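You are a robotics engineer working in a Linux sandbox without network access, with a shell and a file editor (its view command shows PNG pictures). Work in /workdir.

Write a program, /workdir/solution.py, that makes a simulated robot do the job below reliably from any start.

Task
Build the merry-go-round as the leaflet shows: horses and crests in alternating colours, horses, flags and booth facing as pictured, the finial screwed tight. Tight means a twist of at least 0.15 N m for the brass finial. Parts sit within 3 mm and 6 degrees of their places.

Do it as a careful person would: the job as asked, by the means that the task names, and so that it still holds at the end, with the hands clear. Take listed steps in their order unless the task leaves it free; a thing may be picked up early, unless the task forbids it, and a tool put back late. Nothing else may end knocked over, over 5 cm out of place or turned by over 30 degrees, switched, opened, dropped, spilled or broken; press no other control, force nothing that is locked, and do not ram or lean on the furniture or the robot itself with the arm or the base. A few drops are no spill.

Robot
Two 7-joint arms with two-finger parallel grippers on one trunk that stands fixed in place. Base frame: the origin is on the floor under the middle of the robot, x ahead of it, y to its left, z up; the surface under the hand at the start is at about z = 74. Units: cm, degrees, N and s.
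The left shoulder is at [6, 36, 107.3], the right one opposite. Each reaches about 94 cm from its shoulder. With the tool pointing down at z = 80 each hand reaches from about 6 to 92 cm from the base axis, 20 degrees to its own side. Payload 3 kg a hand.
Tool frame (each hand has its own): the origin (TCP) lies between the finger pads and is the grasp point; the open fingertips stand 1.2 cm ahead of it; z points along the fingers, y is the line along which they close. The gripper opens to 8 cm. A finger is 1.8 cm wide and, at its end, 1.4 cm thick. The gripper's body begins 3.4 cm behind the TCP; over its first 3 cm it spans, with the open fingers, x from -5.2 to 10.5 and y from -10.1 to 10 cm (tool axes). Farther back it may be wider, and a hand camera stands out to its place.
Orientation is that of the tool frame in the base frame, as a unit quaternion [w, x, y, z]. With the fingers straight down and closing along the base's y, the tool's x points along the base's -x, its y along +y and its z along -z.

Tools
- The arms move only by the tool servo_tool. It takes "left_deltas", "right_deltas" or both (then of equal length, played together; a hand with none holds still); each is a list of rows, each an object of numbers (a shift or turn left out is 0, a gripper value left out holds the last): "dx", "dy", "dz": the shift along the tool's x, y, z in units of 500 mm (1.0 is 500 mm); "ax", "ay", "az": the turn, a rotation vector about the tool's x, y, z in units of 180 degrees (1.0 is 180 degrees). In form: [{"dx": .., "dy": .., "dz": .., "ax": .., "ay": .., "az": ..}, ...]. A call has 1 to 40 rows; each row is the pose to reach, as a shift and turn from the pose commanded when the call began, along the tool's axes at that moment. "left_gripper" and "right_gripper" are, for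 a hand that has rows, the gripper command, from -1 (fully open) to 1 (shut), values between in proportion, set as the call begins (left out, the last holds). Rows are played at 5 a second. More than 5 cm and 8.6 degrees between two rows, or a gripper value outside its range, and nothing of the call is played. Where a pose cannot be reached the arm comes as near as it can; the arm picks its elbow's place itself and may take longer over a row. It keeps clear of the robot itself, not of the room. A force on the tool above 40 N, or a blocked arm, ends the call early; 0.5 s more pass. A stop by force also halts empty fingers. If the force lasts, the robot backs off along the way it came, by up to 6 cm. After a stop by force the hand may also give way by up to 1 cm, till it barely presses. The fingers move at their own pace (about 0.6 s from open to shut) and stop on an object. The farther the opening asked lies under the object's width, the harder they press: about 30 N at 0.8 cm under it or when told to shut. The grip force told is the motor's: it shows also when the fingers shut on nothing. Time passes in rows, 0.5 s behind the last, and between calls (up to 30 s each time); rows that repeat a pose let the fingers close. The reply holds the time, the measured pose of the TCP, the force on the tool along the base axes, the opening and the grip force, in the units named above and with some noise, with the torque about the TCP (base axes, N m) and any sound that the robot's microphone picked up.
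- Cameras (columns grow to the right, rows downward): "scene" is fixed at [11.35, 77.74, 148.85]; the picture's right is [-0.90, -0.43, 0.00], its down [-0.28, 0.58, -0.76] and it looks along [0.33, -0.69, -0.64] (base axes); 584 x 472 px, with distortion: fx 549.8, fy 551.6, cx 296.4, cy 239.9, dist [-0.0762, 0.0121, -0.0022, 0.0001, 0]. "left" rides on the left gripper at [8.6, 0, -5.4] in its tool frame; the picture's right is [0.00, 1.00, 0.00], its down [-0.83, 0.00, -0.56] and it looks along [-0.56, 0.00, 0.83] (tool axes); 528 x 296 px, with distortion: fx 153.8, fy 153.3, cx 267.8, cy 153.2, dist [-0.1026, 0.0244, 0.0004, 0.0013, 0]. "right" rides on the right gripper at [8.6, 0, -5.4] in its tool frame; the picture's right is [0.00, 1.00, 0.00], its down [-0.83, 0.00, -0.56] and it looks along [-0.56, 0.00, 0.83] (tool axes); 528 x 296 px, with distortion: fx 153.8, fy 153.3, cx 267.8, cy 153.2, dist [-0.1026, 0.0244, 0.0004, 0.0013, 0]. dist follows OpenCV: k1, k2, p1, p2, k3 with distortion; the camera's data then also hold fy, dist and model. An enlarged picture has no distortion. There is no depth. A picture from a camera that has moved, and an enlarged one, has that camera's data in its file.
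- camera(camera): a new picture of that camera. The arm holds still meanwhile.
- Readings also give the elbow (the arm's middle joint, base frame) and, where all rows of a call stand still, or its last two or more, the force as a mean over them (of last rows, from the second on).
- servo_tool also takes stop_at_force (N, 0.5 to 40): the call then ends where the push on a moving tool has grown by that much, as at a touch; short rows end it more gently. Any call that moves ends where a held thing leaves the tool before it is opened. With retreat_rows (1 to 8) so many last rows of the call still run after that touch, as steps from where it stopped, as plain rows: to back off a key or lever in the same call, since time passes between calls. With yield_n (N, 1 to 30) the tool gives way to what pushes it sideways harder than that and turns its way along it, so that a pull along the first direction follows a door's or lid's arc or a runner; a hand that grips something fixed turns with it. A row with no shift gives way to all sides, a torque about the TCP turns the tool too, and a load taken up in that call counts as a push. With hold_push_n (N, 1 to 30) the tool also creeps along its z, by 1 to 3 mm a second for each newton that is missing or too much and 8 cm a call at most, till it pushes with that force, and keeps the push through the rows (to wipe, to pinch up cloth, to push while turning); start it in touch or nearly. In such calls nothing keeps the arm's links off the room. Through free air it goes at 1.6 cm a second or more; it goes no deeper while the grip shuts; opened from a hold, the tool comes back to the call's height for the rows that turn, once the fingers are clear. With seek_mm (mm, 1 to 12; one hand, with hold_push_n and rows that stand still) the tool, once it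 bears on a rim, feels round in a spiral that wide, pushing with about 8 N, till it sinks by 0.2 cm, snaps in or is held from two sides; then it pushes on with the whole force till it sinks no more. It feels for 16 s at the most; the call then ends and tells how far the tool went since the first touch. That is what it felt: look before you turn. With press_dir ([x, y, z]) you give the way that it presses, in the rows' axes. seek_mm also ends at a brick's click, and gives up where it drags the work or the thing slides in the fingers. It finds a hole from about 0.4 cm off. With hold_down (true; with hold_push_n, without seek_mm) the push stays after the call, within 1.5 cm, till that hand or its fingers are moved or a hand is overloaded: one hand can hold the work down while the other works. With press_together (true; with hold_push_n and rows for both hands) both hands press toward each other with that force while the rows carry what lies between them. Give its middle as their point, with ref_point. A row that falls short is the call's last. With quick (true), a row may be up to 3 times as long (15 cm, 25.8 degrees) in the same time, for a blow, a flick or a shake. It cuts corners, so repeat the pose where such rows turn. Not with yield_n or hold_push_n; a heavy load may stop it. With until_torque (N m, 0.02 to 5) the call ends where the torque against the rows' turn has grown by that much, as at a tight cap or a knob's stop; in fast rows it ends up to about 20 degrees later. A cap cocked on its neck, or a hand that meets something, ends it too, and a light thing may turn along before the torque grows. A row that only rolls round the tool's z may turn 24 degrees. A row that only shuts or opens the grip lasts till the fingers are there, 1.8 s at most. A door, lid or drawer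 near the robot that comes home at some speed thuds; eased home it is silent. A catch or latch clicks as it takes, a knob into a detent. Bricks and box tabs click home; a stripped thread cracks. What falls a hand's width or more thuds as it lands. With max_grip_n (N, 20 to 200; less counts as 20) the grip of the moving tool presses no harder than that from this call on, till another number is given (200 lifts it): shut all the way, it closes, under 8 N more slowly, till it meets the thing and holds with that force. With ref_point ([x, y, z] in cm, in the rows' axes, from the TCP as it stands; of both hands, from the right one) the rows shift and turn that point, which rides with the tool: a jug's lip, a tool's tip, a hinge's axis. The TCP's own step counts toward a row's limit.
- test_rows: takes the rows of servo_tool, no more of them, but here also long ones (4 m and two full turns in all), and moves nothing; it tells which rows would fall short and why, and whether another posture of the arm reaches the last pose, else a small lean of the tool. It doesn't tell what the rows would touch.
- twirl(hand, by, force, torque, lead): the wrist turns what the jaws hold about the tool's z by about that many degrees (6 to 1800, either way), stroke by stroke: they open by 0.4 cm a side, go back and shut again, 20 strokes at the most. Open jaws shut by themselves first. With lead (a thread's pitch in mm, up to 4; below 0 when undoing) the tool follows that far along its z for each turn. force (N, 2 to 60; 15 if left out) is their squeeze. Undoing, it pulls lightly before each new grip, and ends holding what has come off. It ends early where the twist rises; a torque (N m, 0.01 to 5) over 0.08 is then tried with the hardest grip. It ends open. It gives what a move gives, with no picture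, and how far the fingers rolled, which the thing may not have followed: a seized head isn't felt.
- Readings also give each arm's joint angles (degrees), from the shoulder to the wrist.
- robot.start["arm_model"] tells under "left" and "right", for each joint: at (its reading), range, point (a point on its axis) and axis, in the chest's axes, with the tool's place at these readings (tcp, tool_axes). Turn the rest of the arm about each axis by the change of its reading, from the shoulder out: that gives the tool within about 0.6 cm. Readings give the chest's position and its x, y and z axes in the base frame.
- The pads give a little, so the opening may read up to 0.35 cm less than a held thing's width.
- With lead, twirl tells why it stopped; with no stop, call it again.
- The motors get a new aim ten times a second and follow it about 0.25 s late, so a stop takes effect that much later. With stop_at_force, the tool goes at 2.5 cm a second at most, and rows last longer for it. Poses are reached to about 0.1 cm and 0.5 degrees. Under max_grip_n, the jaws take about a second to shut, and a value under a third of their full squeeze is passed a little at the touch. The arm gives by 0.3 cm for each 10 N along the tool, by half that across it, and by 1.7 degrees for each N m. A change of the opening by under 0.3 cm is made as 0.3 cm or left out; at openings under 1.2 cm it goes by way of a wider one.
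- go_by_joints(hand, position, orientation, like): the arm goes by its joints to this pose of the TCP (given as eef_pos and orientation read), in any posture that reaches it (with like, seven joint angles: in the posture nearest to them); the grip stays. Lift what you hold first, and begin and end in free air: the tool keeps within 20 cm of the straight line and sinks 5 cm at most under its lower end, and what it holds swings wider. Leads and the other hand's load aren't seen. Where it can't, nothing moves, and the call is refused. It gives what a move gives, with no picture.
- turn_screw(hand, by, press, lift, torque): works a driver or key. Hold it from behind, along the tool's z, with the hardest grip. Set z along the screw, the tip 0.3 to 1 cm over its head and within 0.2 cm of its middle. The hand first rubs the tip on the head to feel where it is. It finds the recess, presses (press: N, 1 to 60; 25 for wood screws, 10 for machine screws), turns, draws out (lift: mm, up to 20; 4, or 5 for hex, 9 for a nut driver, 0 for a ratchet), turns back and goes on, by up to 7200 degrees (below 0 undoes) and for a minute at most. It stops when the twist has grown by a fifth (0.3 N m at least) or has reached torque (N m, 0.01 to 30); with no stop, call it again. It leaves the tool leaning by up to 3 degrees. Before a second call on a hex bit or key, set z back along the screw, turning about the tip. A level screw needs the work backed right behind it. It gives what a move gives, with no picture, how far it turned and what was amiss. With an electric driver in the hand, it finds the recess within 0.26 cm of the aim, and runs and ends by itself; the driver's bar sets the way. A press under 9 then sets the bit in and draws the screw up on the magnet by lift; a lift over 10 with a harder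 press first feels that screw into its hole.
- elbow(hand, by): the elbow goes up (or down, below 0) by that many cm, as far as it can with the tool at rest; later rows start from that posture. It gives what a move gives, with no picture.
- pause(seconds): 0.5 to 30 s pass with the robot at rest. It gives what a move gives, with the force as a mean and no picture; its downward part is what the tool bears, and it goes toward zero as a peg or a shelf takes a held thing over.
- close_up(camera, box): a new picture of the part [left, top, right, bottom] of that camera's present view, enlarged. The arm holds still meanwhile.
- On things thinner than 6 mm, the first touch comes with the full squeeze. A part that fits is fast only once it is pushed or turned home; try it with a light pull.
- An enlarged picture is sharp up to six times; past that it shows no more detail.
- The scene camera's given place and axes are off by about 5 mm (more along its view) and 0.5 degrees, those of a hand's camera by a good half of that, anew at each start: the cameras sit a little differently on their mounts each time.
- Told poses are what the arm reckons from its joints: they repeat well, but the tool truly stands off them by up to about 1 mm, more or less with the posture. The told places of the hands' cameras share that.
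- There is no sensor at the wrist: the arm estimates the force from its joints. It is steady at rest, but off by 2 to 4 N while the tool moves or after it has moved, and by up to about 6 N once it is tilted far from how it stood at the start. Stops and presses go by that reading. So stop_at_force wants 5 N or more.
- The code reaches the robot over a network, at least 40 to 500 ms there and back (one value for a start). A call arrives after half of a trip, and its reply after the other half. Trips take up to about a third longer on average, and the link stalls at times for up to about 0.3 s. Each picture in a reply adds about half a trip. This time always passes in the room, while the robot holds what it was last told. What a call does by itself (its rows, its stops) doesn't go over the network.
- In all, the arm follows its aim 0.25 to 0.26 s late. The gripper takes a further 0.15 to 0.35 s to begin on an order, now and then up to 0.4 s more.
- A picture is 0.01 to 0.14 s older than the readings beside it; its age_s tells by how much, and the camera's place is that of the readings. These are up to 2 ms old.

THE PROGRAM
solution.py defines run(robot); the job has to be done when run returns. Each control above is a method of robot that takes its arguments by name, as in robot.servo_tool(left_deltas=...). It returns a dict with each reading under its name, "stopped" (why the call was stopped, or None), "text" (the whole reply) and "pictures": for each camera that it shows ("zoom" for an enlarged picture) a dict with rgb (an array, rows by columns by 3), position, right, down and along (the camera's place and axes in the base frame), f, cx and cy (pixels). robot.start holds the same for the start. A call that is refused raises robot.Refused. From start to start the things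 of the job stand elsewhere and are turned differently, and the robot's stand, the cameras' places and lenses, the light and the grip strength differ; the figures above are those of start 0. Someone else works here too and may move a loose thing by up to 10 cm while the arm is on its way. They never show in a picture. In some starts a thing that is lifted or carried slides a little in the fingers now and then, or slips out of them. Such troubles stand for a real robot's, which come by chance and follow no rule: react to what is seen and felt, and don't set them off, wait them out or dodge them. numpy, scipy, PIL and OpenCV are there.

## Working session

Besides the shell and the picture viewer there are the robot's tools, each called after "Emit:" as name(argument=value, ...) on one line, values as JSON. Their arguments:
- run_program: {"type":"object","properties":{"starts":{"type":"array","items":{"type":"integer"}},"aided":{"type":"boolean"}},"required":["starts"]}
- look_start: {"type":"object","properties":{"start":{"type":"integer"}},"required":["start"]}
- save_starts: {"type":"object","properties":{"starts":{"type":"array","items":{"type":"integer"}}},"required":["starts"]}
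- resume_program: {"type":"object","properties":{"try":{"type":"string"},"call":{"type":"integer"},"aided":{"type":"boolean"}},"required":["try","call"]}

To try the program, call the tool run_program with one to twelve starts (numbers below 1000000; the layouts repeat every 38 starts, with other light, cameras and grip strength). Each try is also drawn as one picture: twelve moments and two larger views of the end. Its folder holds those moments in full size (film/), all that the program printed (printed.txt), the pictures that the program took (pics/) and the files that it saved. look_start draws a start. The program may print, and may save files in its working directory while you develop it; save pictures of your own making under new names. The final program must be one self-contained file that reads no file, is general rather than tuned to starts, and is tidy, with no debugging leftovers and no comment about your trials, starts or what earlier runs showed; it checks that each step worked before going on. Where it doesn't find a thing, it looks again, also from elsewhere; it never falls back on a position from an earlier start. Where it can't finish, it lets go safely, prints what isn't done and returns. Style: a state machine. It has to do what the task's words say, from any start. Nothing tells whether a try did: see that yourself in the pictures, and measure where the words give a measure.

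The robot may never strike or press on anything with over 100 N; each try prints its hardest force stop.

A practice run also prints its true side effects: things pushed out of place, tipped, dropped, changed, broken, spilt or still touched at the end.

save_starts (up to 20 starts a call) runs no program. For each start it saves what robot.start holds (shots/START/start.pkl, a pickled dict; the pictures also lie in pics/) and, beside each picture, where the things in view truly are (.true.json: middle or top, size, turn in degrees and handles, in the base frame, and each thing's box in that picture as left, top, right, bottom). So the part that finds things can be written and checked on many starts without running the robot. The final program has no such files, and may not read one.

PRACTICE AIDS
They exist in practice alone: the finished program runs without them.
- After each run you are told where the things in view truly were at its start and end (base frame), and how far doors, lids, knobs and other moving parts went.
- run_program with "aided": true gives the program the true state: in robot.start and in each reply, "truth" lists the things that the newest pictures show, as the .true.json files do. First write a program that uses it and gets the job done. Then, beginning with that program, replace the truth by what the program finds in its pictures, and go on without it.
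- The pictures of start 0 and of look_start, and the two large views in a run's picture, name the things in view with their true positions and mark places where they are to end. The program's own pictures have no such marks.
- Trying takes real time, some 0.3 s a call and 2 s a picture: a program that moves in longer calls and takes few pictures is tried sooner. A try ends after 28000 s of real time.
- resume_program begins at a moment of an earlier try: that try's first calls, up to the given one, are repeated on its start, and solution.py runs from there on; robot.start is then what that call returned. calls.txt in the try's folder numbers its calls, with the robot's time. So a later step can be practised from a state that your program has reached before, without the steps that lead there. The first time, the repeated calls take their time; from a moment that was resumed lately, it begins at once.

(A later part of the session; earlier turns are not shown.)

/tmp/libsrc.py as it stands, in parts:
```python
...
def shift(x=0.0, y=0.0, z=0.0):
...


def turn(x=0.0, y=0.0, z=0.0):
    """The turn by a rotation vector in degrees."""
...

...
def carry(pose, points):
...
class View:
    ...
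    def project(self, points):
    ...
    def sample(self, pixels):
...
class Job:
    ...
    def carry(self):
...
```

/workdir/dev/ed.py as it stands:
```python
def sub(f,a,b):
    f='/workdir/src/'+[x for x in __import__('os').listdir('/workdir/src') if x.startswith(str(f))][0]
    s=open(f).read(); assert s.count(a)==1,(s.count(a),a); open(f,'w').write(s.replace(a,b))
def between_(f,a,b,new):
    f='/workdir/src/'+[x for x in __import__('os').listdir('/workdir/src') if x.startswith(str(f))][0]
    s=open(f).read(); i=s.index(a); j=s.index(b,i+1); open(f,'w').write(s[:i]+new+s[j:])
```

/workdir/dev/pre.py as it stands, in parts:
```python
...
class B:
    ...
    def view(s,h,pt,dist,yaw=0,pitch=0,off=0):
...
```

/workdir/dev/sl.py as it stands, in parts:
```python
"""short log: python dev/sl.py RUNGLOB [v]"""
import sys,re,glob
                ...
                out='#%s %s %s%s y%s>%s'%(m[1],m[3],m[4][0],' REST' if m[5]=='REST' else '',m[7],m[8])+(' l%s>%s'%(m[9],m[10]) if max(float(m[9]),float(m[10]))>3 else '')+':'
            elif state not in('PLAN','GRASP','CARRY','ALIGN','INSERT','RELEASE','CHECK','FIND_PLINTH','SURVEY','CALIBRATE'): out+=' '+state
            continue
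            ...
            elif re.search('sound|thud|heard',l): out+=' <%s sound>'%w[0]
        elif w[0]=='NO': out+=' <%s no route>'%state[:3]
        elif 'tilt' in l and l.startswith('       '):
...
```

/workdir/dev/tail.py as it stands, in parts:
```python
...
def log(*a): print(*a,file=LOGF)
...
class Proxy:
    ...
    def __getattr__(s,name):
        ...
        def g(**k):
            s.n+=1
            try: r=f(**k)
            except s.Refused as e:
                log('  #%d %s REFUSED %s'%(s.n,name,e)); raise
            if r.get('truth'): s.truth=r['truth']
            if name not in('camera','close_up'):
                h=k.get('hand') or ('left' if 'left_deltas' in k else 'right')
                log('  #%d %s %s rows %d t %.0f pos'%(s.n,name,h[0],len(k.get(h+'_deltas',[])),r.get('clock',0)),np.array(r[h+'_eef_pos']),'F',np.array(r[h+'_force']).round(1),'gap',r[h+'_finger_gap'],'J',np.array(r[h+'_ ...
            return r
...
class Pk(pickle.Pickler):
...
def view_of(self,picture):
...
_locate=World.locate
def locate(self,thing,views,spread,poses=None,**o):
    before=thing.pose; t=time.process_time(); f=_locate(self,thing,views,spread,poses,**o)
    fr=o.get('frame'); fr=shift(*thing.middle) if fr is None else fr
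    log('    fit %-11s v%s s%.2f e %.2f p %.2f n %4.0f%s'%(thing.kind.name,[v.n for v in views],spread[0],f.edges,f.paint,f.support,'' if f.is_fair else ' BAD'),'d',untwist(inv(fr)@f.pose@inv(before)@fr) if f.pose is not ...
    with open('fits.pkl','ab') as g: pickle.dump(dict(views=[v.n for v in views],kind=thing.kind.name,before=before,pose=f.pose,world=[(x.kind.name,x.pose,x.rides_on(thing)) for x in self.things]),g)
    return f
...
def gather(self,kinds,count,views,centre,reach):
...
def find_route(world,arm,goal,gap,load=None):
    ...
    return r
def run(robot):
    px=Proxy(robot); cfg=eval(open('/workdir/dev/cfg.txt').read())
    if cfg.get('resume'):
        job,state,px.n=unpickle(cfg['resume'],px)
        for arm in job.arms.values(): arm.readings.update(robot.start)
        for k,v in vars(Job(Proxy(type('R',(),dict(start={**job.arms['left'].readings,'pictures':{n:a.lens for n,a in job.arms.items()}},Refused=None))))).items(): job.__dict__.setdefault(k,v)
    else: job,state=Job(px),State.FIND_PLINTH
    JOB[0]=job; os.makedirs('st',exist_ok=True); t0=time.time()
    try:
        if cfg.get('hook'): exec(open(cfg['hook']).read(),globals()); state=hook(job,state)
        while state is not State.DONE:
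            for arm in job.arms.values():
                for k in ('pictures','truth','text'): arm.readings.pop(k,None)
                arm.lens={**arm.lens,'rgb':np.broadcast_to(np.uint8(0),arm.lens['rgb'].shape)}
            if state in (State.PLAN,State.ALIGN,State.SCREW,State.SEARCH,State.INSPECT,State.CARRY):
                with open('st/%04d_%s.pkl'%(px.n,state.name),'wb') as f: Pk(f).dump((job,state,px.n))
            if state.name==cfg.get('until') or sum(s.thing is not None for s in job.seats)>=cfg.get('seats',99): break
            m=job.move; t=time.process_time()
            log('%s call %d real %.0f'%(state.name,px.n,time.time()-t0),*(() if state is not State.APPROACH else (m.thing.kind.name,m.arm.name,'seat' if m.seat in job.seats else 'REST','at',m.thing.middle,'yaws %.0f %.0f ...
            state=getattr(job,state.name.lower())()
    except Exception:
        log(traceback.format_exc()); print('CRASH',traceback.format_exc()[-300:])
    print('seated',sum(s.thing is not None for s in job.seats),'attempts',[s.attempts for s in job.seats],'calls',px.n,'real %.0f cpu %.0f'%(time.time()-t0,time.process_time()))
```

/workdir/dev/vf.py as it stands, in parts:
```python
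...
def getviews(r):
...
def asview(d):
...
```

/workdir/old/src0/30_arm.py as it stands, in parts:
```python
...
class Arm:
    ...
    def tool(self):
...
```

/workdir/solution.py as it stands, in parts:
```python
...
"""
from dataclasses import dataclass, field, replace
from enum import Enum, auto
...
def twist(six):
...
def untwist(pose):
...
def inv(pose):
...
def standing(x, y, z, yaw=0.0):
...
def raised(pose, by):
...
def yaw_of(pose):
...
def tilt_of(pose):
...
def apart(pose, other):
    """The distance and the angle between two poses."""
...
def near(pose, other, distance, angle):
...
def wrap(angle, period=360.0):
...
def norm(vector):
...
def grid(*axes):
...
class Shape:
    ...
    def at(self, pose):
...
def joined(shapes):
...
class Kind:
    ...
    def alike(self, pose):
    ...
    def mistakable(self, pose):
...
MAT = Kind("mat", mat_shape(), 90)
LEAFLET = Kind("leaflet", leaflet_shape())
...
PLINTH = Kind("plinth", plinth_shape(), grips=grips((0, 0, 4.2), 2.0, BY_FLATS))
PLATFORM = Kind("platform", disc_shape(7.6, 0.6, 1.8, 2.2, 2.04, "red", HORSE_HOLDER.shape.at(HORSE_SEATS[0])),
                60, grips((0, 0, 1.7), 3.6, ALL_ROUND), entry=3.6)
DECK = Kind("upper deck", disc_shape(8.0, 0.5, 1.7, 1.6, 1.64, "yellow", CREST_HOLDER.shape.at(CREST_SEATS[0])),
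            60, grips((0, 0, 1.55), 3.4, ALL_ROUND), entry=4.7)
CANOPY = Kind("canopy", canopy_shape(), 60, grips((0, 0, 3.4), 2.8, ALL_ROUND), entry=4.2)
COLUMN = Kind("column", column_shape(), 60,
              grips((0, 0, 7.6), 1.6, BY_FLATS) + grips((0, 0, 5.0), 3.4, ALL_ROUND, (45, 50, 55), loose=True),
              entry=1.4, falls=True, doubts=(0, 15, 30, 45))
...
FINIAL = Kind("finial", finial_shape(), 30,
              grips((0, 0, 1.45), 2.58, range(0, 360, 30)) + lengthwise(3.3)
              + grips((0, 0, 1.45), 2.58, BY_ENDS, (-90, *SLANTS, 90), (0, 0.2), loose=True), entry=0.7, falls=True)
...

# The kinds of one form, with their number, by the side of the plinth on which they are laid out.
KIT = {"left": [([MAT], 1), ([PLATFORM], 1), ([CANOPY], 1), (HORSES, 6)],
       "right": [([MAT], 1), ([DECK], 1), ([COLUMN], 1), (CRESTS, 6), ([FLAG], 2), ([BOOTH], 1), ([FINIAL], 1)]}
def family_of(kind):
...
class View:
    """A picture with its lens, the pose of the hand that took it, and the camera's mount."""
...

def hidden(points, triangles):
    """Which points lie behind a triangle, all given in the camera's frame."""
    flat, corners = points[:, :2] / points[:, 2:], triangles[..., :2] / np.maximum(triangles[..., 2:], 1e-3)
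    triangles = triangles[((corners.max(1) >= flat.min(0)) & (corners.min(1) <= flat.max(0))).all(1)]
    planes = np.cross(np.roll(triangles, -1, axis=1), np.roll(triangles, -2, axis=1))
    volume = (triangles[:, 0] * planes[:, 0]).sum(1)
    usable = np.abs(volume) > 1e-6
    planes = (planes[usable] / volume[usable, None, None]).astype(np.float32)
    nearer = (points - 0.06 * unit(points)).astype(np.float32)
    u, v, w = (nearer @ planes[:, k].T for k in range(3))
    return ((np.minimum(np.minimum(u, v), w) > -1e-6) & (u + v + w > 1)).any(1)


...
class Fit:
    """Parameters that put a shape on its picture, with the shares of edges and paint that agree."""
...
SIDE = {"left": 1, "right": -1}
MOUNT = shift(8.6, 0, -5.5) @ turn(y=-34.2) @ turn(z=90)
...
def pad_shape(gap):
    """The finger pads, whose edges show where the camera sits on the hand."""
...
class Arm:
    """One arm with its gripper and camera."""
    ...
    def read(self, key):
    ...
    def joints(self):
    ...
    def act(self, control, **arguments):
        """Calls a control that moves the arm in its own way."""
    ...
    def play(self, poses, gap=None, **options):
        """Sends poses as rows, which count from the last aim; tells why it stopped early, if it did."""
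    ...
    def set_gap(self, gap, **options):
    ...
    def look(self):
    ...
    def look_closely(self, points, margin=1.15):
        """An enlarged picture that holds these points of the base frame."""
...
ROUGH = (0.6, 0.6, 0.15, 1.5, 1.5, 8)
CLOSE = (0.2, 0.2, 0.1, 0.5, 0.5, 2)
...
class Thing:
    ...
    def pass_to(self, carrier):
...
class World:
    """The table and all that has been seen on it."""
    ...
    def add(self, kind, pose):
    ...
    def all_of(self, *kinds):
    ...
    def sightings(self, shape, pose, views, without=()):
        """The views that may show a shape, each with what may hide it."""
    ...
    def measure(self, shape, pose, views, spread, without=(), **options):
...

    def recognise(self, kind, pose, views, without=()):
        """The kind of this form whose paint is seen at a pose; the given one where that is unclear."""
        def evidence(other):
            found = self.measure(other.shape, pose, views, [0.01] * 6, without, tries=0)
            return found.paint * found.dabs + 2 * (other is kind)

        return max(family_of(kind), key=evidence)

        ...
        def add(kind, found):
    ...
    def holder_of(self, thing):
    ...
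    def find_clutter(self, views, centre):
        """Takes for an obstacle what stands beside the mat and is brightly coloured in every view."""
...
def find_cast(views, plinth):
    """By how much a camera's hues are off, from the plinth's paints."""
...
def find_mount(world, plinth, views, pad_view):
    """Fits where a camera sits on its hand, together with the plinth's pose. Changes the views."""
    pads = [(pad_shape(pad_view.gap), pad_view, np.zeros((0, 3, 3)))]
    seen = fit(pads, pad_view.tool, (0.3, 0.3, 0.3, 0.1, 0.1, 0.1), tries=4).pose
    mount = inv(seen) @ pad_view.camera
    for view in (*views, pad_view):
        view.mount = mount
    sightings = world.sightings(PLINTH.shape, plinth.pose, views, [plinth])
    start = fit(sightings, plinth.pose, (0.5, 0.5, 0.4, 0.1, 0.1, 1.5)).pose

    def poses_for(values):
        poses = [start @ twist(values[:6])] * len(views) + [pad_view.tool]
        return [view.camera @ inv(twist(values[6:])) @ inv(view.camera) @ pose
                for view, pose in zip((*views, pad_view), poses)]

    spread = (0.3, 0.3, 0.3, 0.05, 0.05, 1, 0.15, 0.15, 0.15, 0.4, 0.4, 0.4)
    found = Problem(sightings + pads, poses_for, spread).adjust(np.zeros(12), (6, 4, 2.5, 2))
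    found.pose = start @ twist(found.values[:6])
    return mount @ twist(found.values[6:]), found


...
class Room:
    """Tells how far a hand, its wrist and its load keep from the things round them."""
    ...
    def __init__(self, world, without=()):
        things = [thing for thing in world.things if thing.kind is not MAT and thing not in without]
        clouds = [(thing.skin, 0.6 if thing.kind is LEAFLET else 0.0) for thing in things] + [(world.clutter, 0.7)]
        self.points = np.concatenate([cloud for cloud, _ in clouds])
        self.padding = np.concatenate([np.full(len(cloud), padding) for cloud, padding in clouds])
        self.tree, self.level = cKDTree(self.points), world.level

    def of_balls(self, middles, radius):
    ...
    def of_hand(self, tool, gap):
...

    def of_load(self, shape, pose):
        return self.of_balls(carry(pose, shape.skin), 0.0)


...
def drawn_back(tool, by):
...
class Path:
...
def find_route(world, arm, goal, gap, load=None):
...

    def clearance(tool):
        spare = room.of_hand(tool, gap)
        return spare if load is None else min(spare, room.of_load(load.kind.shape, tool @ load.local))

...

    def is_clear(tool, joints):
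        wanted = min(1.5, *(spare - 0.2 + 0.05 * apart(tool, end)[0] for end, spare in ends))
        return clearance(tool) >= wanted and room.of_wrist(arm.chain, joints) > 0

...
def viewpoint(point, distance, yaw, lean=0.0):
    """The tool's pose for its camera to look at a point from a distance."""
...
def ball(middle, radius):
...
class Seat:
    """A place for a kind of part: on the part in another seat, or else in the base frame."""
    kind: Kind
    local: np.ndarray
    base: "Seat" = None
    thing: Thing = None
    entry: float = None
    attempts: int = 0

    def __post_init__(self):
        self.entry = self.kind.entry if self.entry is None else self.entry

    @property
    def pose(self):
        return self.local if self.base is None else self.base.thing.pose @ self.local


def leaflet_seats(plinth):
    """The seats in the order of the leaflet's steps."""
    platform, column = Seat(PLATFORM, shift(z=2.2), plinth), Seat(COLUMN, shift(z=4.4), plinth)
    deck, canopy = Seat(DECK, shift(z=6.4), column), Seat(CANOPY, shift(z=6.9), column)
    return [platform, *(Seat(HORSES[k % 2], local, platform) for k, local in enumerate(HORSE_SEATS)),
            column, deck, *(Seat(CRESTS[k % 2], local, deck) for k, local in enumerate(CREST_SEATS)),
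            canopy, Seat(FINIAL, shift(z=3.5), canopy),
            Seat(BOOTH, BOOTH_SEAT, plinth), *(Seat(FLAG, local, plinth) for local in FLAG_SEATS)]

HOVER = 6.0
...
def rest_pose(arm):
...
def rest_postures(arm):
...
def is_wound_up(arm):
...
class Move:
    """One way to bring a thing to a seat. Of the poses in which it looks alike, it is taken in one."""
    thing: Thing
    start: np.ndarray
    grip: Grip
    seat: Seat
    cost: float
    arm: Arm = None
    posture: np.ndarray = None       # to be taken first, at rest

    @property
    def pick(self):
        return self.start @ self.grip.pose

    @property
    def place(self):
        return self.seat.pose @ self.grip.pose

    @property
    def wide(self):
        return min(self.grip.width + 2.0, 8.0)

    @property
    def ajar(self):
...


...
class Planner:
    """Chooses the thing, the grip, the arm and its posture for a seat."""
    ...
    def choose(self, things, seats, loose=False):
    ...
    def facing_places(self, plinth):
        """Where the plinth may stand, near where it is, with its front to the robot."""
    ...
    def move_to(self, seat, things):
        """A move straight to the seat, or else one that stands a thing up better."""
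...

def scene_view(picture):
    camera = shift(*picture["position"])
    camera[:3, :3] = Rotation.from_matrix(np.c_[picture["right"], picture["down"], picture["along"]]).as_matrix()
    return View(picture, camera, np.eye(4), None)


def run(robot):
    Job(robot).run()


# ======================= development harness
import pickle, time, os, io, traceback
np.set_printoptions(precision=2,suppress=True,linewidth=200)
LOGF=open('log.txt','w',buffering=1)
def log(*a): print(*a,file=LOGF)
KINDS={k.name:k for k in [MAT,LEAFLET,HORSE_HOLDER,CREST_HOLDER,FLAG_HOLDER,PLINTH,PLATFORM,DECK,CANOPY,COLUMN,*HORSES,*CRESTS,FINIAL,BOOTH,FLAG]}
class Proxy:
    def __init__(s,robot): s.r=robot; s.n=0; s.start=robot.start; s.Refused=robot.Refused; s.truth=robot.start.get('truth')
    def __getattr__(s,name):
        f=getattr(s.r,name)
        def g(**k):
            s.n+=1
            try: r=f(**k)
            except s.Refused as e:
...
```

View /workdir/pics/a.png

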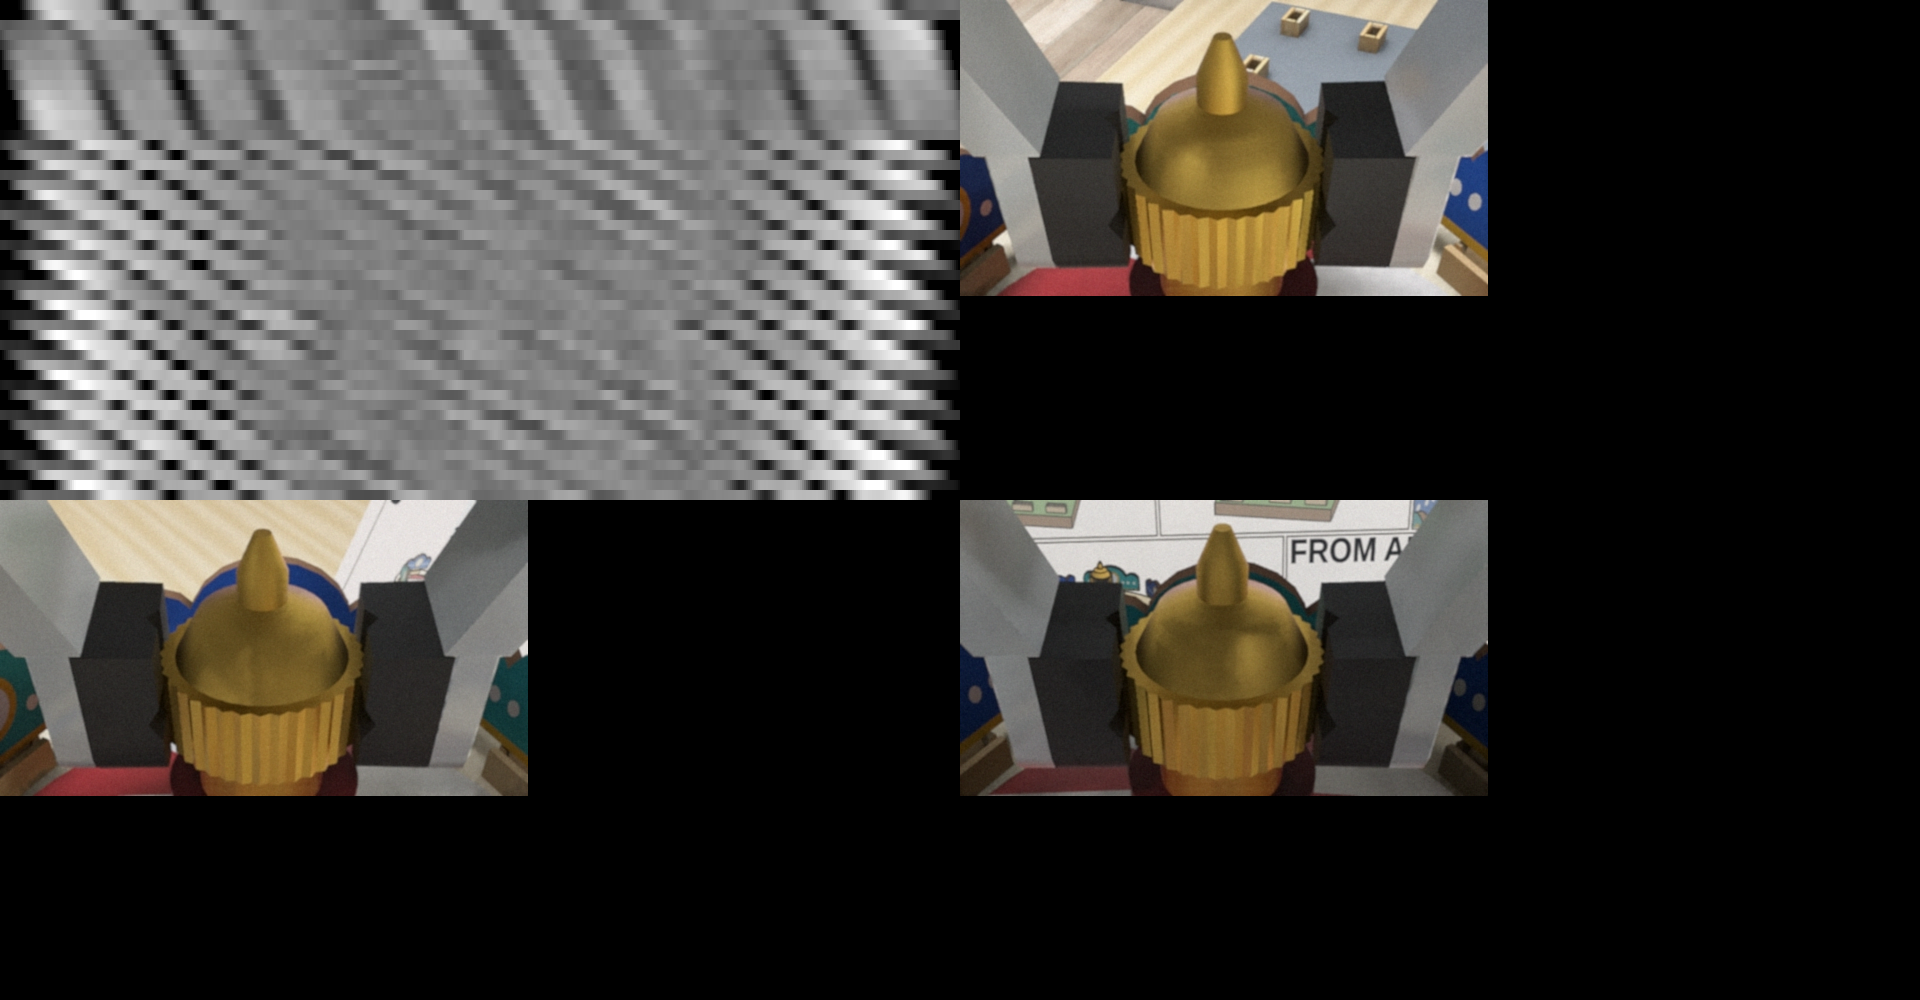

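```bash
cd /workdir/dev && cat > f2.py <<'EOF'
from st import *
V=getviews('020'); ns=sorted(V)
def ribs(view,local):
    angles=np.radians(np.arange(120,240,0.25))
    points=np.array([np.c_[1.27*np.cos(angles),1.27*np.sin(angles),np.full(len(angles),z)] for z in (1.1,1.3,1.5,1.7)])
    s=view.sample(view.project(carry(view.tool@local,points))).mean((0,2))
    return s-gaussian_filter1d(s,12)
L=shift(z=1.85)@turn(y=180)
S=[ribs(asview(V[n]),L) for n in ns]
def slip(a,b):
    sh=np.arange(-10,31); c=[np.corrcoef(a[40:-40],np.roll(b,-k)[40:-40])[0,1] for k in sh]
    return sh[np.argmax(c)]/4,max(c),np.corrcoef(a,b)[0,1]
for d in (1,2): print(np.array([slip(a,b) for a,b in zip(S,S[d:])]).T.round(1))
EOF
python f2.py
```

```text
[[ 1.   3.   1.5  0.5  0.5  0.5  0.5  0.5  0.5  0.5  0.2  0.5  1.   3.   3.2  3.5  3.5  3.   2.2  2.5  2.5  3.   3.2  3.5  3.2  3.2  2.8  2.2  3.   3.   3.2  3.   3.8  2.8  2.2  2.5  3.   2.8  3.
   3.5  3.2  3.2  2.5  2.   2.5  3.   3.2  3.5  3.2]
 [ 1.   1.   1.   1.   1.   0.9  0.9  1.   0.9  1.   1.   0.9  0.9  0.8  0.9  0.9  0.9  0.9  0.9  0.9  0.9  0.9  0.9  0.9  0.9  0.9  0.8  0.9  0.9  0.9  0.9  0.9  0.8  0.9  0.9  0.9  0.9  0.9  0.9
   0.8  0.9  0.9  0.9  1.   0.9  0.9  0.9  0.9  0.9]
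 [ 0.7 -0.2  0.5  0.9  0.9  0.9  0.9  0.9  0.9  0.9  1.   0.9  0.7 -0.2 -0.3 -0.2 -0.3  0.   0.2 -0.1 -0.1 -0.2 -0.2 -0.3 -0.2 -0.  -0.1  0.1 -0.   0.  -0.3 -0.2 -0.1 -0.2 -0.   0.1 -0.1 -0.2 -0.3
  -0.2 -0.3 -0.3  0.1  0.1 -0.2 -0.3 -0.1 -0.3 -0.2]]
[[ 4.   4.5  2.   1.   1.   1.   1.   1.   1.   1.   0.8  1.5  4.2  6.2  6.5 -2.5  6.5  5.2  4.8  5.   5.5  6.2  7.   6.8  6.5  6.   4.8  5.   6.   6.2  6.2 -2.5  6.5  5.2  4.8  5.5  5.8  5.8  6.5
   6.8  6.5  5.8  4.5  4.5  5.8  6.2  6.8  6.8]
 [ 0.9  0.9  0.9  0.9  0.9  0.9  0.9  0.9  0.9  0.9  0.9  0.9  0.8  0.9  0.8  0.7  0.8  0.9  0.8  0.8  0.8  0.7  0.7  0.7  0.8  0.7  0.8  0.8  0.7  0.8  0.9  0.6  0.7  0.9  0.8  0.7  0.8  0.9  0.8
   0.7  0.8  0.8  0.7  0.9  0.8  0.8  0.7  0.8]
 [-0.3 -0.3  0.3  0.8  0.7  0.7  0.7  0.7  0.6  0.8  0.8  0.4 -0.3 -0.3 -0.3 -0.2 -0.2 -0.3 -0.3 -0.3 -0.3 -0.3 -0.3 -0.1 -0.3 -0.3 -0.2 -0.3 -0.2 -0.2 -0.1 -0.3 -0.3 -0.2 -0.3 -0.3 -0.2 -0.2 -0.3
  -0.4 -0.2 -0.3 -0.3 -0.3 -0.3 -0.3 -0.3 -0.2]]
```

```bash
cd /workdir && cp src/60_job.py dev/60_job_v1.py && cat > src/60_job.py <<'EOF'


# ---------------------------------------------------------------- the job

class State(Enum):
    FIND_PLINTH = auto()
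    CALIBRATE = auto()
    SURVEY = auto()
    SEARCH = auto()
    PLAN = auto()
    APPROACH = auto()
    GRASP = auto()
    LIFT = auto()
    CARRY = auto()
    ALIGN = auto()
    INSERT = auto()
    SCREW = auto()
    REGRIP = auto()
    PUT_BACK = auto()
    RELEASE = auto()
    CHECK = auto()
    INSPECT = auto()
    FINISH = auto()
    DONE = auto()


# By how much a held part may be off, in the tool's axes: as it was gripped, and after it has slid.
GRIPPED = (0.08, 0.03, 0.08, 0.5, 1.0, 1.0)
SLID = (0.4, 0.05, 0.4, 1.0, 8.0, 2.0)
# The play of a part in its seat, and how it may stand there when it has just been let go.
SEATED = (0.05, 0.05, 0.05, 0.5, 0.5, 2.0)
LET_GO = (0.15, 0.15, 0.15, 4.0, 2.5, 3.0)
# Where a camera looks at the table from, as (distance, yaw, lean), the best stands first.
STANDS = [(38, -50, 10), (40, 0, 14), (38, 50, 10), (30, 0, -12), (34, 100, 0), (34, -100, 0),
          (32, 40, -15), (32, -40, -15), (34, -150, -5)]
MOST_ATTEMPTS = 12
PITCH, STROKE, MOST_STROKES = 0.1, 240, 18


class Job:
    def __init__(self, robot):
        self.robot, readings = robot, dict(robot.start)
        self.arms = {name: Arm(robot, name, readings) for name in SIDE}
        self.world = World(74.0)
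        self.plinth = Seat(PLINTH, np.eye(4), entry=0.0)
        self.seats = leaflet_seats(self.plinth)
        self.move = None         # the move under way
        self.failed = []         # arms and grips that came to nothing
        self.missing = None      # the kind to search for, and where to begin
        self.is_tight = False

    def run(self):
        state = State.FIND_PLINTH
        while state is not State.DONE:
            try:
                state = getattr(self, state.name.lower())()
            except self.robot.Refused as refusal:
                print("refused:", refusal)
                state = State.DONE if state is State.FINISH else State.FINISH
        self.report()

    def report(self):
        undone = [seat.kind.name for seat in self.seats if seat.thing is None or seat.is_off]
        print("Not done: " + ", ".join(undone) if undone else "The merry-go-round is built and its finial is tight.")

    # ---- getting about

    def load_of(self, arm):
        return next((thing for thing in self.world.things if thing.carrier is arm), None)

    def travel(self, arm, goal, gap=None):
        """Takes a hand to a pose by a clear route, with the other arm out of the way."""
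        for other in self.arms.values():
            if other is not arm:
                self.park(other)
        return self.fly(arm, goal, gap)

    def fly(self, arm, goal, gap=None):
        route = find_route(self.world, arm, goal, max(arm.gap, gap or 0), self.load_of(arm))
        return route is not None and not arm.play(route, gap)

    def park(self, arm, posture=None):
        """Takes an arm to its rest, and there into a given posture or out of a wound-up one."""
        pose = rest_pose(arm)
        if (near(arm.aim, pose, 1, 5) or self.fly(arm, pose)) and (posture is not None or is_wound_up(arm)):
            posture = rest_postures(arm)[0] if posture is None else posture
            with suppress(self.robot.Refused):
                arm.act("go_by_joints", position=pose[:3, 3].tolist(), orientation=[0, 0, 1, 0], like=posture.tolist())

    def visit(self, arm, stands, count, gap=None):
        """Takes a hand to the first so many of these poses that are free and in reach, one by one."""
        load = self.load_of(arm)
        room = Room(self.world, [load])
        return islice((stand for stand in stands
                       if room.of_both(stand, 8.0, load) > 1.5 and self.travel(arm, stand, gap)), count)

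    def look_round(self, arm, centre, reach, count):
        """Enlarged and wide pictures, by turns, of the table round a centre."""
        stands = [viewpoint(centre, distance, yaw * SIDE[arm.name], lean) for distance, yaw, lean in STANDS]
        square = centre + grid((-reach, reach), (-reach, reach), (0,))
        return [view for _ in self.visit(arm, stands, count, 8.0)
                for view in (arm.look_closely(square, 1.0), arm.look())]

    def look_down_on(self, arm, thing):
        """One more picture of a thing, from above and from another side."""
        stands = [viewpoint(thing.middle, distance, yaw_of(arm.aim) - 180 + side)
                  for distance, side in product((18, 24, 30), (35, -35, 80, -80))]
        return [arm.look_closely(thing.skin, 1.6) for _ in self.visit(arm, stands, 1)]

    def arm_for(self, point):
        return self.arms["left" if point[1] > self.plinth.thing.middle[1] else "right"]

    # ---- finding things

    def find_plinth(self):
        self.plinth.attempts += 1
        pictures, ahead, found = self.robot.start["pictures"], np.array([60, 0, self.world.table]), []
        if not self.world.things:
            views = [scene_view(pictures["scene"])] + [arm.view_of(pictures[name]) for name, arm in self.arms.items()]
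            found = self.world.gather([PLINTH], 1, views, ahead, 35)
        self.world.things = found
        for arm in self.arms.values():
            found = found or self.world.gather([PLINTH], 1, self.look_round(arm, ahead + (0, 0, 8), 24, 3), ahead, 35)
        if not found or self.plinth.attempts > 3:
            return State.FINISH
        self.plinth.thing = found[0]
        self.world.add(LEAFLET, standing(*(found[0].middle[:2] + (17, 0)), self.world.table, -90))
        return State.CALIBRATE

    def calibrate(self):
        """Finds, by the plinth and the finger pads, how each camera sits and how it tints colours."""
        world, plinth = self.world, self.plinth.thing
        for name, arm in self.arms.items():
            stands = [viewpoint(plinth.middle, 24, yaw * SIDE[name]) for yaw in (55, -10, -85, 20, -45, 100, -130)]
            views = [arm.look_closely(plinth.skin, 1.1) for _ in self.visit(arm, stands, 3, 5.0)]
            pads = arm.look_closely(carry(arm.pose, pad_shape(arm.gap).ends))
            mount, found = find_mount(world, plinth, views, pads)
            if not found.is_sure:
                return State.FIND_PLINTH
            plinth.pose = standing(*found.pose[:3, 3], yaw_of(found.pose))
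            arm.mount, arm.cast, world.table = mount, find_cast(views, plinth), found.pose[2, 3]
        return State.SURVEY

    def survey(self):
        """Finds the leaflet, and on both sides of the plinth the mat with the parts."""
        world, middle = self.world, self.plinth.thing.middle
        centres = {name: np.array([middle[0] - 1, middle[1] + 30 * side, world.table]) for name, side in SIDE.items()}
        views = {name: self.look_round(self.arms[name], centres[name], 16, 4) for name in ("right", "left")}
        leaflet = world.all_of(LEAFLET)[0]
        world.locate(leaflet, views["left"][1::2] + views["right"][1::2],
                     (3, 5, 0.2, 0.3, 0.3, 7), [shift(2) @ leaflet.pose], tries=6)
        for name, centre in centres.items():
            for kinds, count in KIT[name]:
                world.gather(kinds, count, views[name], centre, 12 if MAT in kinds else 25)
            world.find_clutter(views[name], centre)
        return State.PLAN

    def search(self):
        """Looks for the parts of one form: where one was last, then on the mats and round the plinth."""
        world, (kind, last) = self.world, self.missing
        kinds = family_of(kind)
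        count = next(count for kit in KIT.values() for others, count in kit if kind in others)
        for centre in [last, *(thing.middle for thing in world.all_of(MAT)), self.plinth.thing.middle]:
            centre = np.r_[centre[:2], world.table]
            views = self.look_round(self.arm_for(centre), centre, 14, 4)
            for thing in world.all_of(*kinds):
                in_sight = thing.carrier is None and norm(thing.middle - centre) < 18
                if in_sight and not world.locate(thing, views, ROUGH, thing.kind.mistakable(thing.pose)).is_fair:
                    world.things.remove(thing)
                elif in_sight:
                    thing.kind = world.recognise(thing.kind, thing.pose, views, [thing])
            world.gather(kinds, count - len(world.all_of(*kinds)), views, centre, 20)
            if len(world.all_of(*kinds)) == count:
                break
        return State.PLAN

    def lose(self, thing):
        self.missing = thing.kind, thing.middle
        return State.SEARCH

    # ---- choosing the next move

    def free(self, kind):
        return [thing for thing in self.world.all_of(kind) if thing.carrier is None]

    def next_seat(self):
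        """The first empty seat, after counting in each part that has been seen to sit in its own."""
        for seat in self.seats:
            for thing in self.free(seat.kind):
                if seat.thing is None and seat.holds(thing) and (seat.kind is not FINIAL or self.is_tight):
                    seat.take(thing)
            if seat.thing is None:
                return seat
        return None

    def plan(self):
        seat, plinth = self.next_seat(), self.plinth.thing
        if (seat is None or seat.kind is COLUMN) and any(other.thing and other.is_new for other in self.seats):
            return State.INSPECT
        if seat is None or seat.attempts >= MOST_ATTEMPTS:
            return State.FINISH
        seat.attempts += 1
        planner, self.move = Planner(self.world, self.arms.values(), self.failed), None
        if seat is self.seats[0] and abs(wrap(yaw_of(plinth.pose) + 90)) > 15 and seat.attempts < 4:
            self.move = planner.choose([plinth], planner.facing_places(plinth))
        things = self.free(seat.kind)
        strays = [thing for thing in things if norm((thing.middle - plinth.middle)[:2]) < 12]
        self.move = self.move or planner.move_to(seat, strays) or planner.move_to(seat, things)
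        if self.move:
            return State.APPROACH
        self.failed, self.missing = [], (seat.kind, things[0].middle if things else plinth.middle)
        return State.SEARCH

    # ---- picking a part up

    def approach(self):
        """Hovers over the part and makes sure of what and where it is."""
        move, world = self.move, self.world
        arm, thing = move.arm, move.thing
        thing.pose = move.start
        if move.posture is not None:
            self.park(arm, move.posture)
        if not self.travel(arm, drawn_back(move.pick, HOVER), move.wide):
            self.failed.append((arm, move.pick))
            return State.PLAN
        move.views = [arm.look_closely(thing.skin, 1.3)]
        if is_low(move.views[0]):
            move.views += self.look_down_on(arm, thing)
        if not world.locate(thing, move.views, ROUGH, thing.kind.mistakable(thing.pose)).is_fair:
            return State.FIND_PLINTH if thing.kind is PLINTH else self.lose(thing)
        thing.kind = world.recognise(thing.kind, thing.pose, move.views, [thing])
        if thing.kind is not move.seat.kind or not near(move.start, thing.pose, 0.5, 6):
            return State.PLAN
        move.start = thing.pose
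        return State.GRASP if len(move.views) == 1 or self.travel(arm, drawn_back(move.pick, HOVER)) else State.PLAN

    def grasp(self):
        move, world = self.move, self.world
        arm, thing, pick = move.arm, move.thing, move.pick
        stopped = arm.move(drawn_back(pick, 3), pick, step=0.5, stop_at_force=8)
        views = [arm.look_closely(thing.skin)]
        if not stopped and world.locate(thing, views, CLOSE).is_fair:
            if is_low(views[0]):
                world.locate(thing, views + move.views, CLOSE)
            holder = world.holder_of(thing)
            if holder and tilt_of(thing.pose) < 3:
                holder.pose = standing(*thing.pose[:3, 3], yaw_of(thing.pose))
            if self.take_hold():
                is_on_stud = thing.kind is FINIAL and move.seat.base and apart(thing.pose, move.seat.pose)[0] < 0.7
                return State.SCREW if is_on_stud else State.LIFT
            arm.set_gap(move.wide)
        arm.move(drawn_back(pick, HOVER), step=1.0)
        return State.PLAN

    def take_hold(self):
        """Shuts the fingers, which draw the part into their middle; tells whether they hold it."""
        move, arm, thing = self.move, self.move.arm, self.move.thing
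        arm.set_gap(0.0)
        if abs(arm.gap - move.grip.width + 0.12) > 0.3:
            return False
        offset = untwist(inv(move.grip.pose) @ inv(thing.pose) @ arm.pose) * (1, 0, 1, 0, 1, 0)
        move.held = inv(move.grip.pose @ twist(offset))
        thing.carrier, thing.local = arm, move.held
        return True

    def is_held(self):
        return self.move.arm.gap > self.move.grip.width - 0.35

    def find_in_hand(self, views):
        """Measures the held part anew; tells whether it is seen there."""
        move, thing = self.move, self.move.thing
        for spread in (GRIPPED, SLID):
            thing.local = move.held
            found = self.world.locate(thing, views, spread, frame=views[-1].tool @ shift(z=0.4))
            if found.edges > 0.65:
                break
        if not near(move.held, thing.local, 0.2, 3):
            move.held = thing.local
        return found.is_fair and self.is_held()

    def lift(self):
        arm, thing = self.move.arm, self.move.thing
        arm.move(raised(arm.aim, 1.2), step=0.3)
        arm.move(raised(arm.aim, 1.8), step=0.8)
        return State.CARRY if self.find_in_hand([arm.look_closely(thing.skin)]) else State.PUT_BACK

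    # ---- bringing it to its seat

    def over_seat(self, height):
        """The tool's pose that holds the part so high above its seat."""
        return raised(self.move.seat.pose, height) @ inv(self.move.thing.local)

    def height(self):
        return self.move.thing.pose[2, 3] - self.move.seat.pose[2, 3]

    def find_base(self, views):
        """Measures the carousel or the holder as a whole, and then the part that bears the seat."""
        base = self.move.seat.base.thing
        root = base.root
        level = standing(*root.pose[:2, 3], self.world.level(root.middle), yaw_of(root.pose))
        if not self.world.locate(root, views, CLOSE, [level], frame=level).is_fair:
            return False
        if len(self.world.group(root)) > 1:
            self.world.locate(base, views, SEATED, alone=base is root)
        return True

    def carry(self):
        """A wide part hides its seat from the camera, so that is looked at from both sides first."""
        arm, thing, seat = self.move.arm, self.move.thing, self.move.seat
        if seat.base and thing.kind in DISCS:
            above = self.over_seat(seat.entry + 6)
            sides = sorted((-16, 16), key=lambda side: apart(above @ shift(y=side), arm.aim))
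            stands = [above @ shift(x, side, z) for x, z in ((-3, 0), (3, -5)) for side in sides]
            views = [arm.look_closely(ball(seat.pose[:3, 3], 6), 1.0) for _ in self.visit(arm, stands, 2)]
            if not self.find_base(views):
                return State.PUT_BACK
        arrived = self.is_held() and self.travel(arm, self.over_seat(seat.entry + 2.5))
        return State.ALIGN if arrived else State.PUT_BACK

    def align(self):
        arm, thing, seat = self.move.arm, self.move.thing, self.move.seat
        if thing.kind is FINIAL and seat.base:
            back = self.wind_back()
            self.move.held = thing.local = thing.local @ turn(z=-back)
        for height in (seat.entry + 0.6, seat.entry + 0.3):
            views = [arm.look_closely(np.r_[thing.skin, ball(seat.pose[:3, 3], 4)], 1.0)]
            if not self.find_in_hand(views) or seat.base and thing.kind not in DISCS and not self.find_base(views):
                return State.PUT_BACK
            arm.move(self.over_seat(height), step=0.5, angle=3, stop_at_force=8)
        return State.INSERT

    def push_down(self):
        """Lowers the part, going on from wherever a bevel has nudged it, until it is home or stuck."""
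        arm, last = self.move.arm, np.inf
        while 0.12 < self.height() < last - 0.08:
            last = self.height()
            arm.move(raised(arm.aim, -last - 0.1), step=0.15, stop_at_force=8)

    def insert(self):
        move, arm, seat = self.move, self.move.arm, self.move.seat
        self.push_down()
        if move.thing.kind is FINIAL and seat.base:
            return State.SCREW
        if self.height() > 0.25 and seat.base:
            arm.play([arm.aim] * 3, hold_push_n=9, seek_mm=3, press_dir=(-arm.aim[2, :3]).tolist())
            self.push_down()
        if self.height() < 0.35:
            return State.RELEASE
        move.misses += 1
        arm.move(self.over_seat(seat.entry + 2.5), step=0.5)
        return State.CARRY if move.misses < 3 else State.PUT_BACK

    def put_back(self):
        """Gives up a move: the part goes back to where it was taken, unless it has left the fingers."""
        move, arm, thing = self.move, self.move.arm, self.move.thing
        if self.is_held():
            self.failed.append((arm, move.pick))
            move.seat = Seat(thing.kind, move.start)
            self.travel(arm, self.over_seat(move.seat.entry + 1))
        if self.is_held():
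            self.push_down()
            return State.RELEASE
        thing.pass_to(None)
        arm.set_gap(move.ajar)
        return State.FIND_PLINTH if thing.kind is PLINTH else self.lose(thing)

    def release(self):
        arm = self.move.arm
        self.move.thing.pass_to(None)
        arm.set_gap(self.move.ajar)
        arm.move(drawn_back(arm.aim, 2), drawn_back(arm.aim, HOVER), step=1.0)
        return State.CHECK

    def check(self):
        """Measures how the part has come to rest; where that is in doubt, also from above."""
        arm, thing, seat = self.move.arm, self.move.thing, self.move.seat
        views = [arm.look_closely(np.r_[thing.skin, ball(seat.pose[:3, 3], 4)], 1.1)]
        for again in (False, True):
            if again:
                views += self.look_down_on(arm, thing)
            if seat.base:
                self.find_base(views)
                found = self.world.locate(thing, views, LET_GO, [seat.pose], frame=seat.pose, tries=4)
            else:
                upright = standing(*seat.pose[:3, 3], yaw_of(seat.pose))
                found = self.world.locate(thing, views, ROUGH, [seat.pose if tilt_of(seat.pose) > 45 else upright])
            if found.is_fair and seat.holds(thing):
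                break
        return State.PLAN if found.is_fair else State.FIND_PLINTH if thing.kind is PLINTH else self.lose(thing)

    # ---- the finial

    def wind_back(self):
        """Rolls the wrist back far enough for a stroke; tells by how much."""
        arm = self.move.arm
        back = float(np.clip(arm.joints[6] - arm.chain.range[6, 1] + 30 + STROKE, 1, 300))
        arm.play([arm.aim @ turn(z=-angle) for angle in np.r_[np.arange(0, back, 20), back, back]])
        return back

    def wind(self, by, **options):
        """Turns the finial about its axis, following the thread."""
        arm, axis = self.move.arm, shift(*self.move.thing.pose[:3, 3])
        angles = np.r_[np.linspace(0, by, int(abs(by) / 8) + 2)[1:], by]
        return arm.play([axis @ standing(0, 0, -PITCH * angle / 360, -angle) @ inv(axis) @ arm.aim
                         for angle in angles], **options)

    def fingers_slide(self):
        """Whether the finial's ribs stay behind as the shut fingers turn on a little."""
        arm, thing = self.move.arm, self.move.thing
        before = arm.look_closely(thing.skin)
        self.wind(4)
        return rib_shift(before, arm.look_closely(thing.skin), thing.local) > 2.2

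    def screw(self):
        """One stroke. The shut fingers slide on the finial only at well over the twist that is asked for."""
        move = self.move
        move.strokes += 1
        resists = self.wind(STROKE, until_torque=0.25) or self.height() < 0.15
        move.slides = move.slides + 1 if resists and self.fingers_slide() else 0
        if not self.is_held():
            return State.PUT_BACK
        if move.slides < 2 and move.strokes < MOST_STROKES:
            return State.REGRIP
        if move.slides == 2 and self.height() < 0.2:
            self.is_tight = True
            self.wind(-3)        # the column goes back to the middle of its play
            return State.RELEASE
        move.arm.act("twirl", by=-1800, lead=-10 * PITCH)
        move.strokes = move.slides = 0
        move.misses += 1
        return State.LIFT if move.arm.gap < move.grip.width + 0.2 and move.misses < 3 else State.RELEASE

    def regrip(self):
        move, arm, thing = self.move, self.move.arm, self.move.thing
        thing.pass_to(None)
        arm.set_gap(move.ajar)
        self.wind_back()
        views = [arm.look_closely(np.r_[thing.skin, ball(move.seat.pose[:3, 3], 4)], 1.0)]
        self.find_base(views)
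        if self.world.locate(thing, views, CLOSE).is_fair:
            thing.pose = standing(*thing.pose[:3, 3], yaw_of(arm.aim @ inv(move.grip.pose)))
            arm.move(thing.pose @ move.grip.pose, step=0.2)
            if self.take_hold():
                return State.SCREW
        return State.RELEASE

    # ---- the end

    def inspect(self):
        """Looks the carousel over from several sides; a part that is off and can be taken out is put in anew."""
        world, plinth = self.world, self.plinth.thing
        skin = np.concatenate([thing.skin for thing in world.group(plinth)])
        middle = (skin.min(0) + skin.max(0)) / 2
        arm = self.move.arm
        stands = [viewpoint(middle, distance, yaw, lean) for distance, lean in ((26, 25), (30, 10))
                  for yaw in (-70 * SIDE[arm.name], 0, 70 * SIDE[arm.name])]
        views = [arm.look_closely(skin, 1.05) for _ in self.visit(arm, stands, 3)]
        world.locate(plinth, views, CLOSE)
        for seat in self.seats:
            if seat.thing is None:
                continue
            thing, was_new, seat.is_new = seat.thing, seat.is_new, False
            if not was_new:
                continue
            found = world.locate(thing, views, LET_GO, [seat.pose], frame=seat.pose, alone=True, keep=False)
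            seat.is_off = found.support > 40 and not (found.is_fair and near(found.pose, seat.pose, 0.3, 6))
            if seat.is_off and thing.kind is not FINIAL and world.group(thing) == [thing]:
                thing.pass_to(None)
                thing.pose = found.pose
                seat.thing, seat.is_off, seat.is_new = None, False, True
                return self.lose(thing)
        return State.PLAN

    def finish(self):
        """Sets down whatever is still held, and takes both hands clear."""
        for arm in self.arms.values():
            load = self.load_of(arm)
            if load:
                arm.move(raised(arm.aim, self.world.table - load.skin[:, 2].min()), step=0.5, stop_at_force=8)
                self.release()
        for arm in self.arms.values():
            self.park(arm)
        return State.DONE


def run(robot):
    Job(robot).run()
EOF
cd dev && cat > e1.py <<'EOF'
from ed import *
sub('00','from dataclasses','from contextlib import suppress\nfrom dataclasses')
sub('15','''# The kinds of one form''','''DISCS = PLATFORM, DECK, CANOPY

# The kinds of one form''')
sub('20','''def hidden(points, triangles):''','''def scene_view(picture):
    camera = shift(*picture["position"])
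    camera[:3, :3] = Rotation.from_matrix(np.c_[picture["right"], picture["down"], picture["along"]]).as_matrix()
    return View(picture, camera, np.eye(4), None)


def is_low(view):
    """Whether a camera looks so flat over the table that it tells distances badly."""
    return view.camera[2, 2] > -0.6


def rib_shift(before, after, local):
    """By how much the ribs of the finial, held at a pose in the hand, have turned between two views."""
    angles = np.radians(np.arange(-60, 60, 0.25))
    axis = carry(local, (0, 0, 1.4))
    points = np.array([axis + np.c_[1.27 * np.cos(angles), -1.27 * np.sin(angles), np.full(len(angles), z)]
                       for z in (-0.3, -0.1, 0.1, 0.3)])
    strips = [view.sample(view.project(carry(view.tool, points))).mean((0, 2)) for view in (before, after)]
    first, second = (strip - gaussian_filter1d(strip, 12) for strip in strips)
    return max(range(-8, 25), key=lambda step: first[40:-40] @ np.roll(second, -step)[40:-40]) / 4


def hidden(points, triangles):''')
between_('40','    def locate(','    def recognise(','''    def locate(self, thing, views, spread, poses=None, alone=False, keep=True, **options):
        """Measures a thing, alone or with all that rides on it, and keeps the pose if it is credible.

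        Of several poses to begin with, the first is preferred where the views cannot tell.
        """
        group = [thing] if alone else self.group(thing)
        shape = joined(other.kind.shape.at(inv(thing.pose) @ other.pose) for other in group)
        fits = [self.measure(shape, pose, views, spread, group, **options) for pose in poses or [thing.pose]]
        found = max(fits, key=lambda other: other.merit + 0.04 * (other is fits[0]))
        if keep and found.is_fair:
            thing.pose = found.pose
        return found

''')
sub('40','''    pads = [(pad_shape''','''    if len(world.sightings(PLINTH.shape, plinth.pose, views)) < max(len(views), 2):
        return MOUNT, Fit()
    pads = [(pad_shape''')
sub('50','''    def of_load(self, shape, pose):
        return self.of_balls(carry(pose, shape.skin), 0.0)
''','''    def of_both(self, tool, gap, load):
        spare = self.of_hand(tool, gap)
        return spare if load is None else min(spare, self.of_balls(carry(tool @ load.local, load.kind.shape.skin), 0))
''')
between_('50','''
    def clearance(tool):''','''    def is_clear(''','''    ends = [(tool, room.of_both(tool, gap, load)) for tool in (arm.aim, goal)]

''')
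sub('50','return clearance(tool) >= wanted','return room.of_both(tool, gap, load) >= wanted')
sub('50','''        self.points = np.concatenate([cloud for cloud, _ in clouds])''','''        self.points = np.concatenate([cloud for cloud, _ in clouds])''')
sub('50','''    attempts: int = 0
''','''    attempts: int = 0
    is_new: bool = True      # not yet inspected
    is_off: bool = False     # found to be wrong, and past mending
''')
sub('50','''self.base.thing.pose @ self.local

''','''self.base.thing.pose @ self.local

    def holds(self, thing):
        return any(near(pose, self.pose, 0.25, 4.5) for pose in thing.kind.alike(thing.pose))

    def take(self, thing):
        thing.pose = min(thing.kind.alike(thing.pose), key=lambda pose: apart(pose, self.pose)[1])
        thing.pass_to(self.base.thing)
        self.thing = thing

''')
sub('50','''    posture: np.ndarray = None       # to be taken first, at rest
''','''    posture: np.ndarray = None       # to be taken first, at rest
    views: list = None               # of the thing where it is picked up
    held: np.ndarray = None          # the thing's pose in the hand
    misses: int = 0
    strokes: int = 0
    slides: int = 0
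''')
EOF
python e1.py && cd .. && python - <<'EOF'
s=open('dev/tail.py').read()
s=s.replace("if name not in('camera','close_up'):","if name not in('camera','close_up','test_rows'):")
s=s.replace("'gap',r[h+'_finger_gap'],","'gap',r[h+'_finger_gap'],'gf',r[h+'_grip_force'],")
s=s.replace("(State.PLAN,State.ALIGN,State.SCREW,State.SEARCH,State.INSPECT,State.CARRY)","(State.PLAN,State.ALIGN,State.SCREW,State.SEARCH,State.INSPECT,State.CARRY,State.PUT_BACK,State.SURVEY)")
s=s.replace("Pk(f).dump((job,state,px.n))","vs=job.move and job.move.views; job.move and setattr(job.move,'views',[]); Pk(f).dump((job,state,px.n)); job.move and setattr(job.move,'views',vs)")
s=s.replace("def run(robot):","""_rib=rib_shift
def rib_shift(*a):
    r=_rib(*a); log('  ribs %.1f height %.2f'%(r,JOB[0].height())); return r
_fm=find_mount
def find_mount(*a):
    m,f=_fm(*a); log('  mount',untwist(inv(MOUNT)@m),'e %.2f p %.2f'%(f.edges,f.paint)); return m,f
def run(robot):""")
s=s.replace("    print('seated'","    job.report(); print('seated'")
s=s.replace("'attempts',[s.attempts for s in job.seats]","'attempts',''.join('%x'%s.attempts for s in job.seats)")
open('dev/tail.py','w').write(s)
s=open('dev/sl.py').read()
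s=s.replace("'FIND_PLINTH','SURVEY','CALIBRATE')","'SURVEY','CALIBRATE','LIFT','REGRIP','SCREW')")
s=s.replace("        elif w[0]=='NO'","        elif w[0]=='ribs': out+=' r%s/%s'%(w[1],w[3])\n        elif w[0]=='mount': out+=' m'+w[-3]\n        elif w[0]=='NO'")
open('dev/sl.py','w').write(s)
EOF
echo "{'resume':'/workdir/runs/015_start1/st/0382_PLAN.pkl'}" > dev/cfg.txt; ls runs/015_start1/st; cat src/*.py dev/tail.py > solution.py; python -m pyflakes solution.py 2>&1 | head; python -c "import ast;ast.parse(open('solution.py').read())"
```

```text
0293_PLAN.pkl
0298_CARRY.pkl
0302_ALIGN.pkl
0310_PLAN.pkl
0315_CARRY.pkl
0319_ALIGN.pkl
0327_PLAN.pkl
0333_CARRY.pkl
0339_ALIGN.pkl
0347_PLAN.pkl
0353_CARRY.pkl
0357_ALIGN.pkl
0365_PLAN.pkl
0370_CARRY.pkl
0374_ALIGN.pkl
0382_PLAN.pkl
0387_CARRY.pkl
0391_ALIGN.pkl
0396_SCREW.pkl
0400_PLAN.pkl
0406_CARRY.pkl
0411_ALIGN.pkl
0419_PLAN.pkl
0421_PLAN.pkl
0427_CARRY.pkl
0432_ALIGN.pkl
0438_ALIGN.pkl
0444_ALIGN.pkl
python3.13: No module named pyflakes
```

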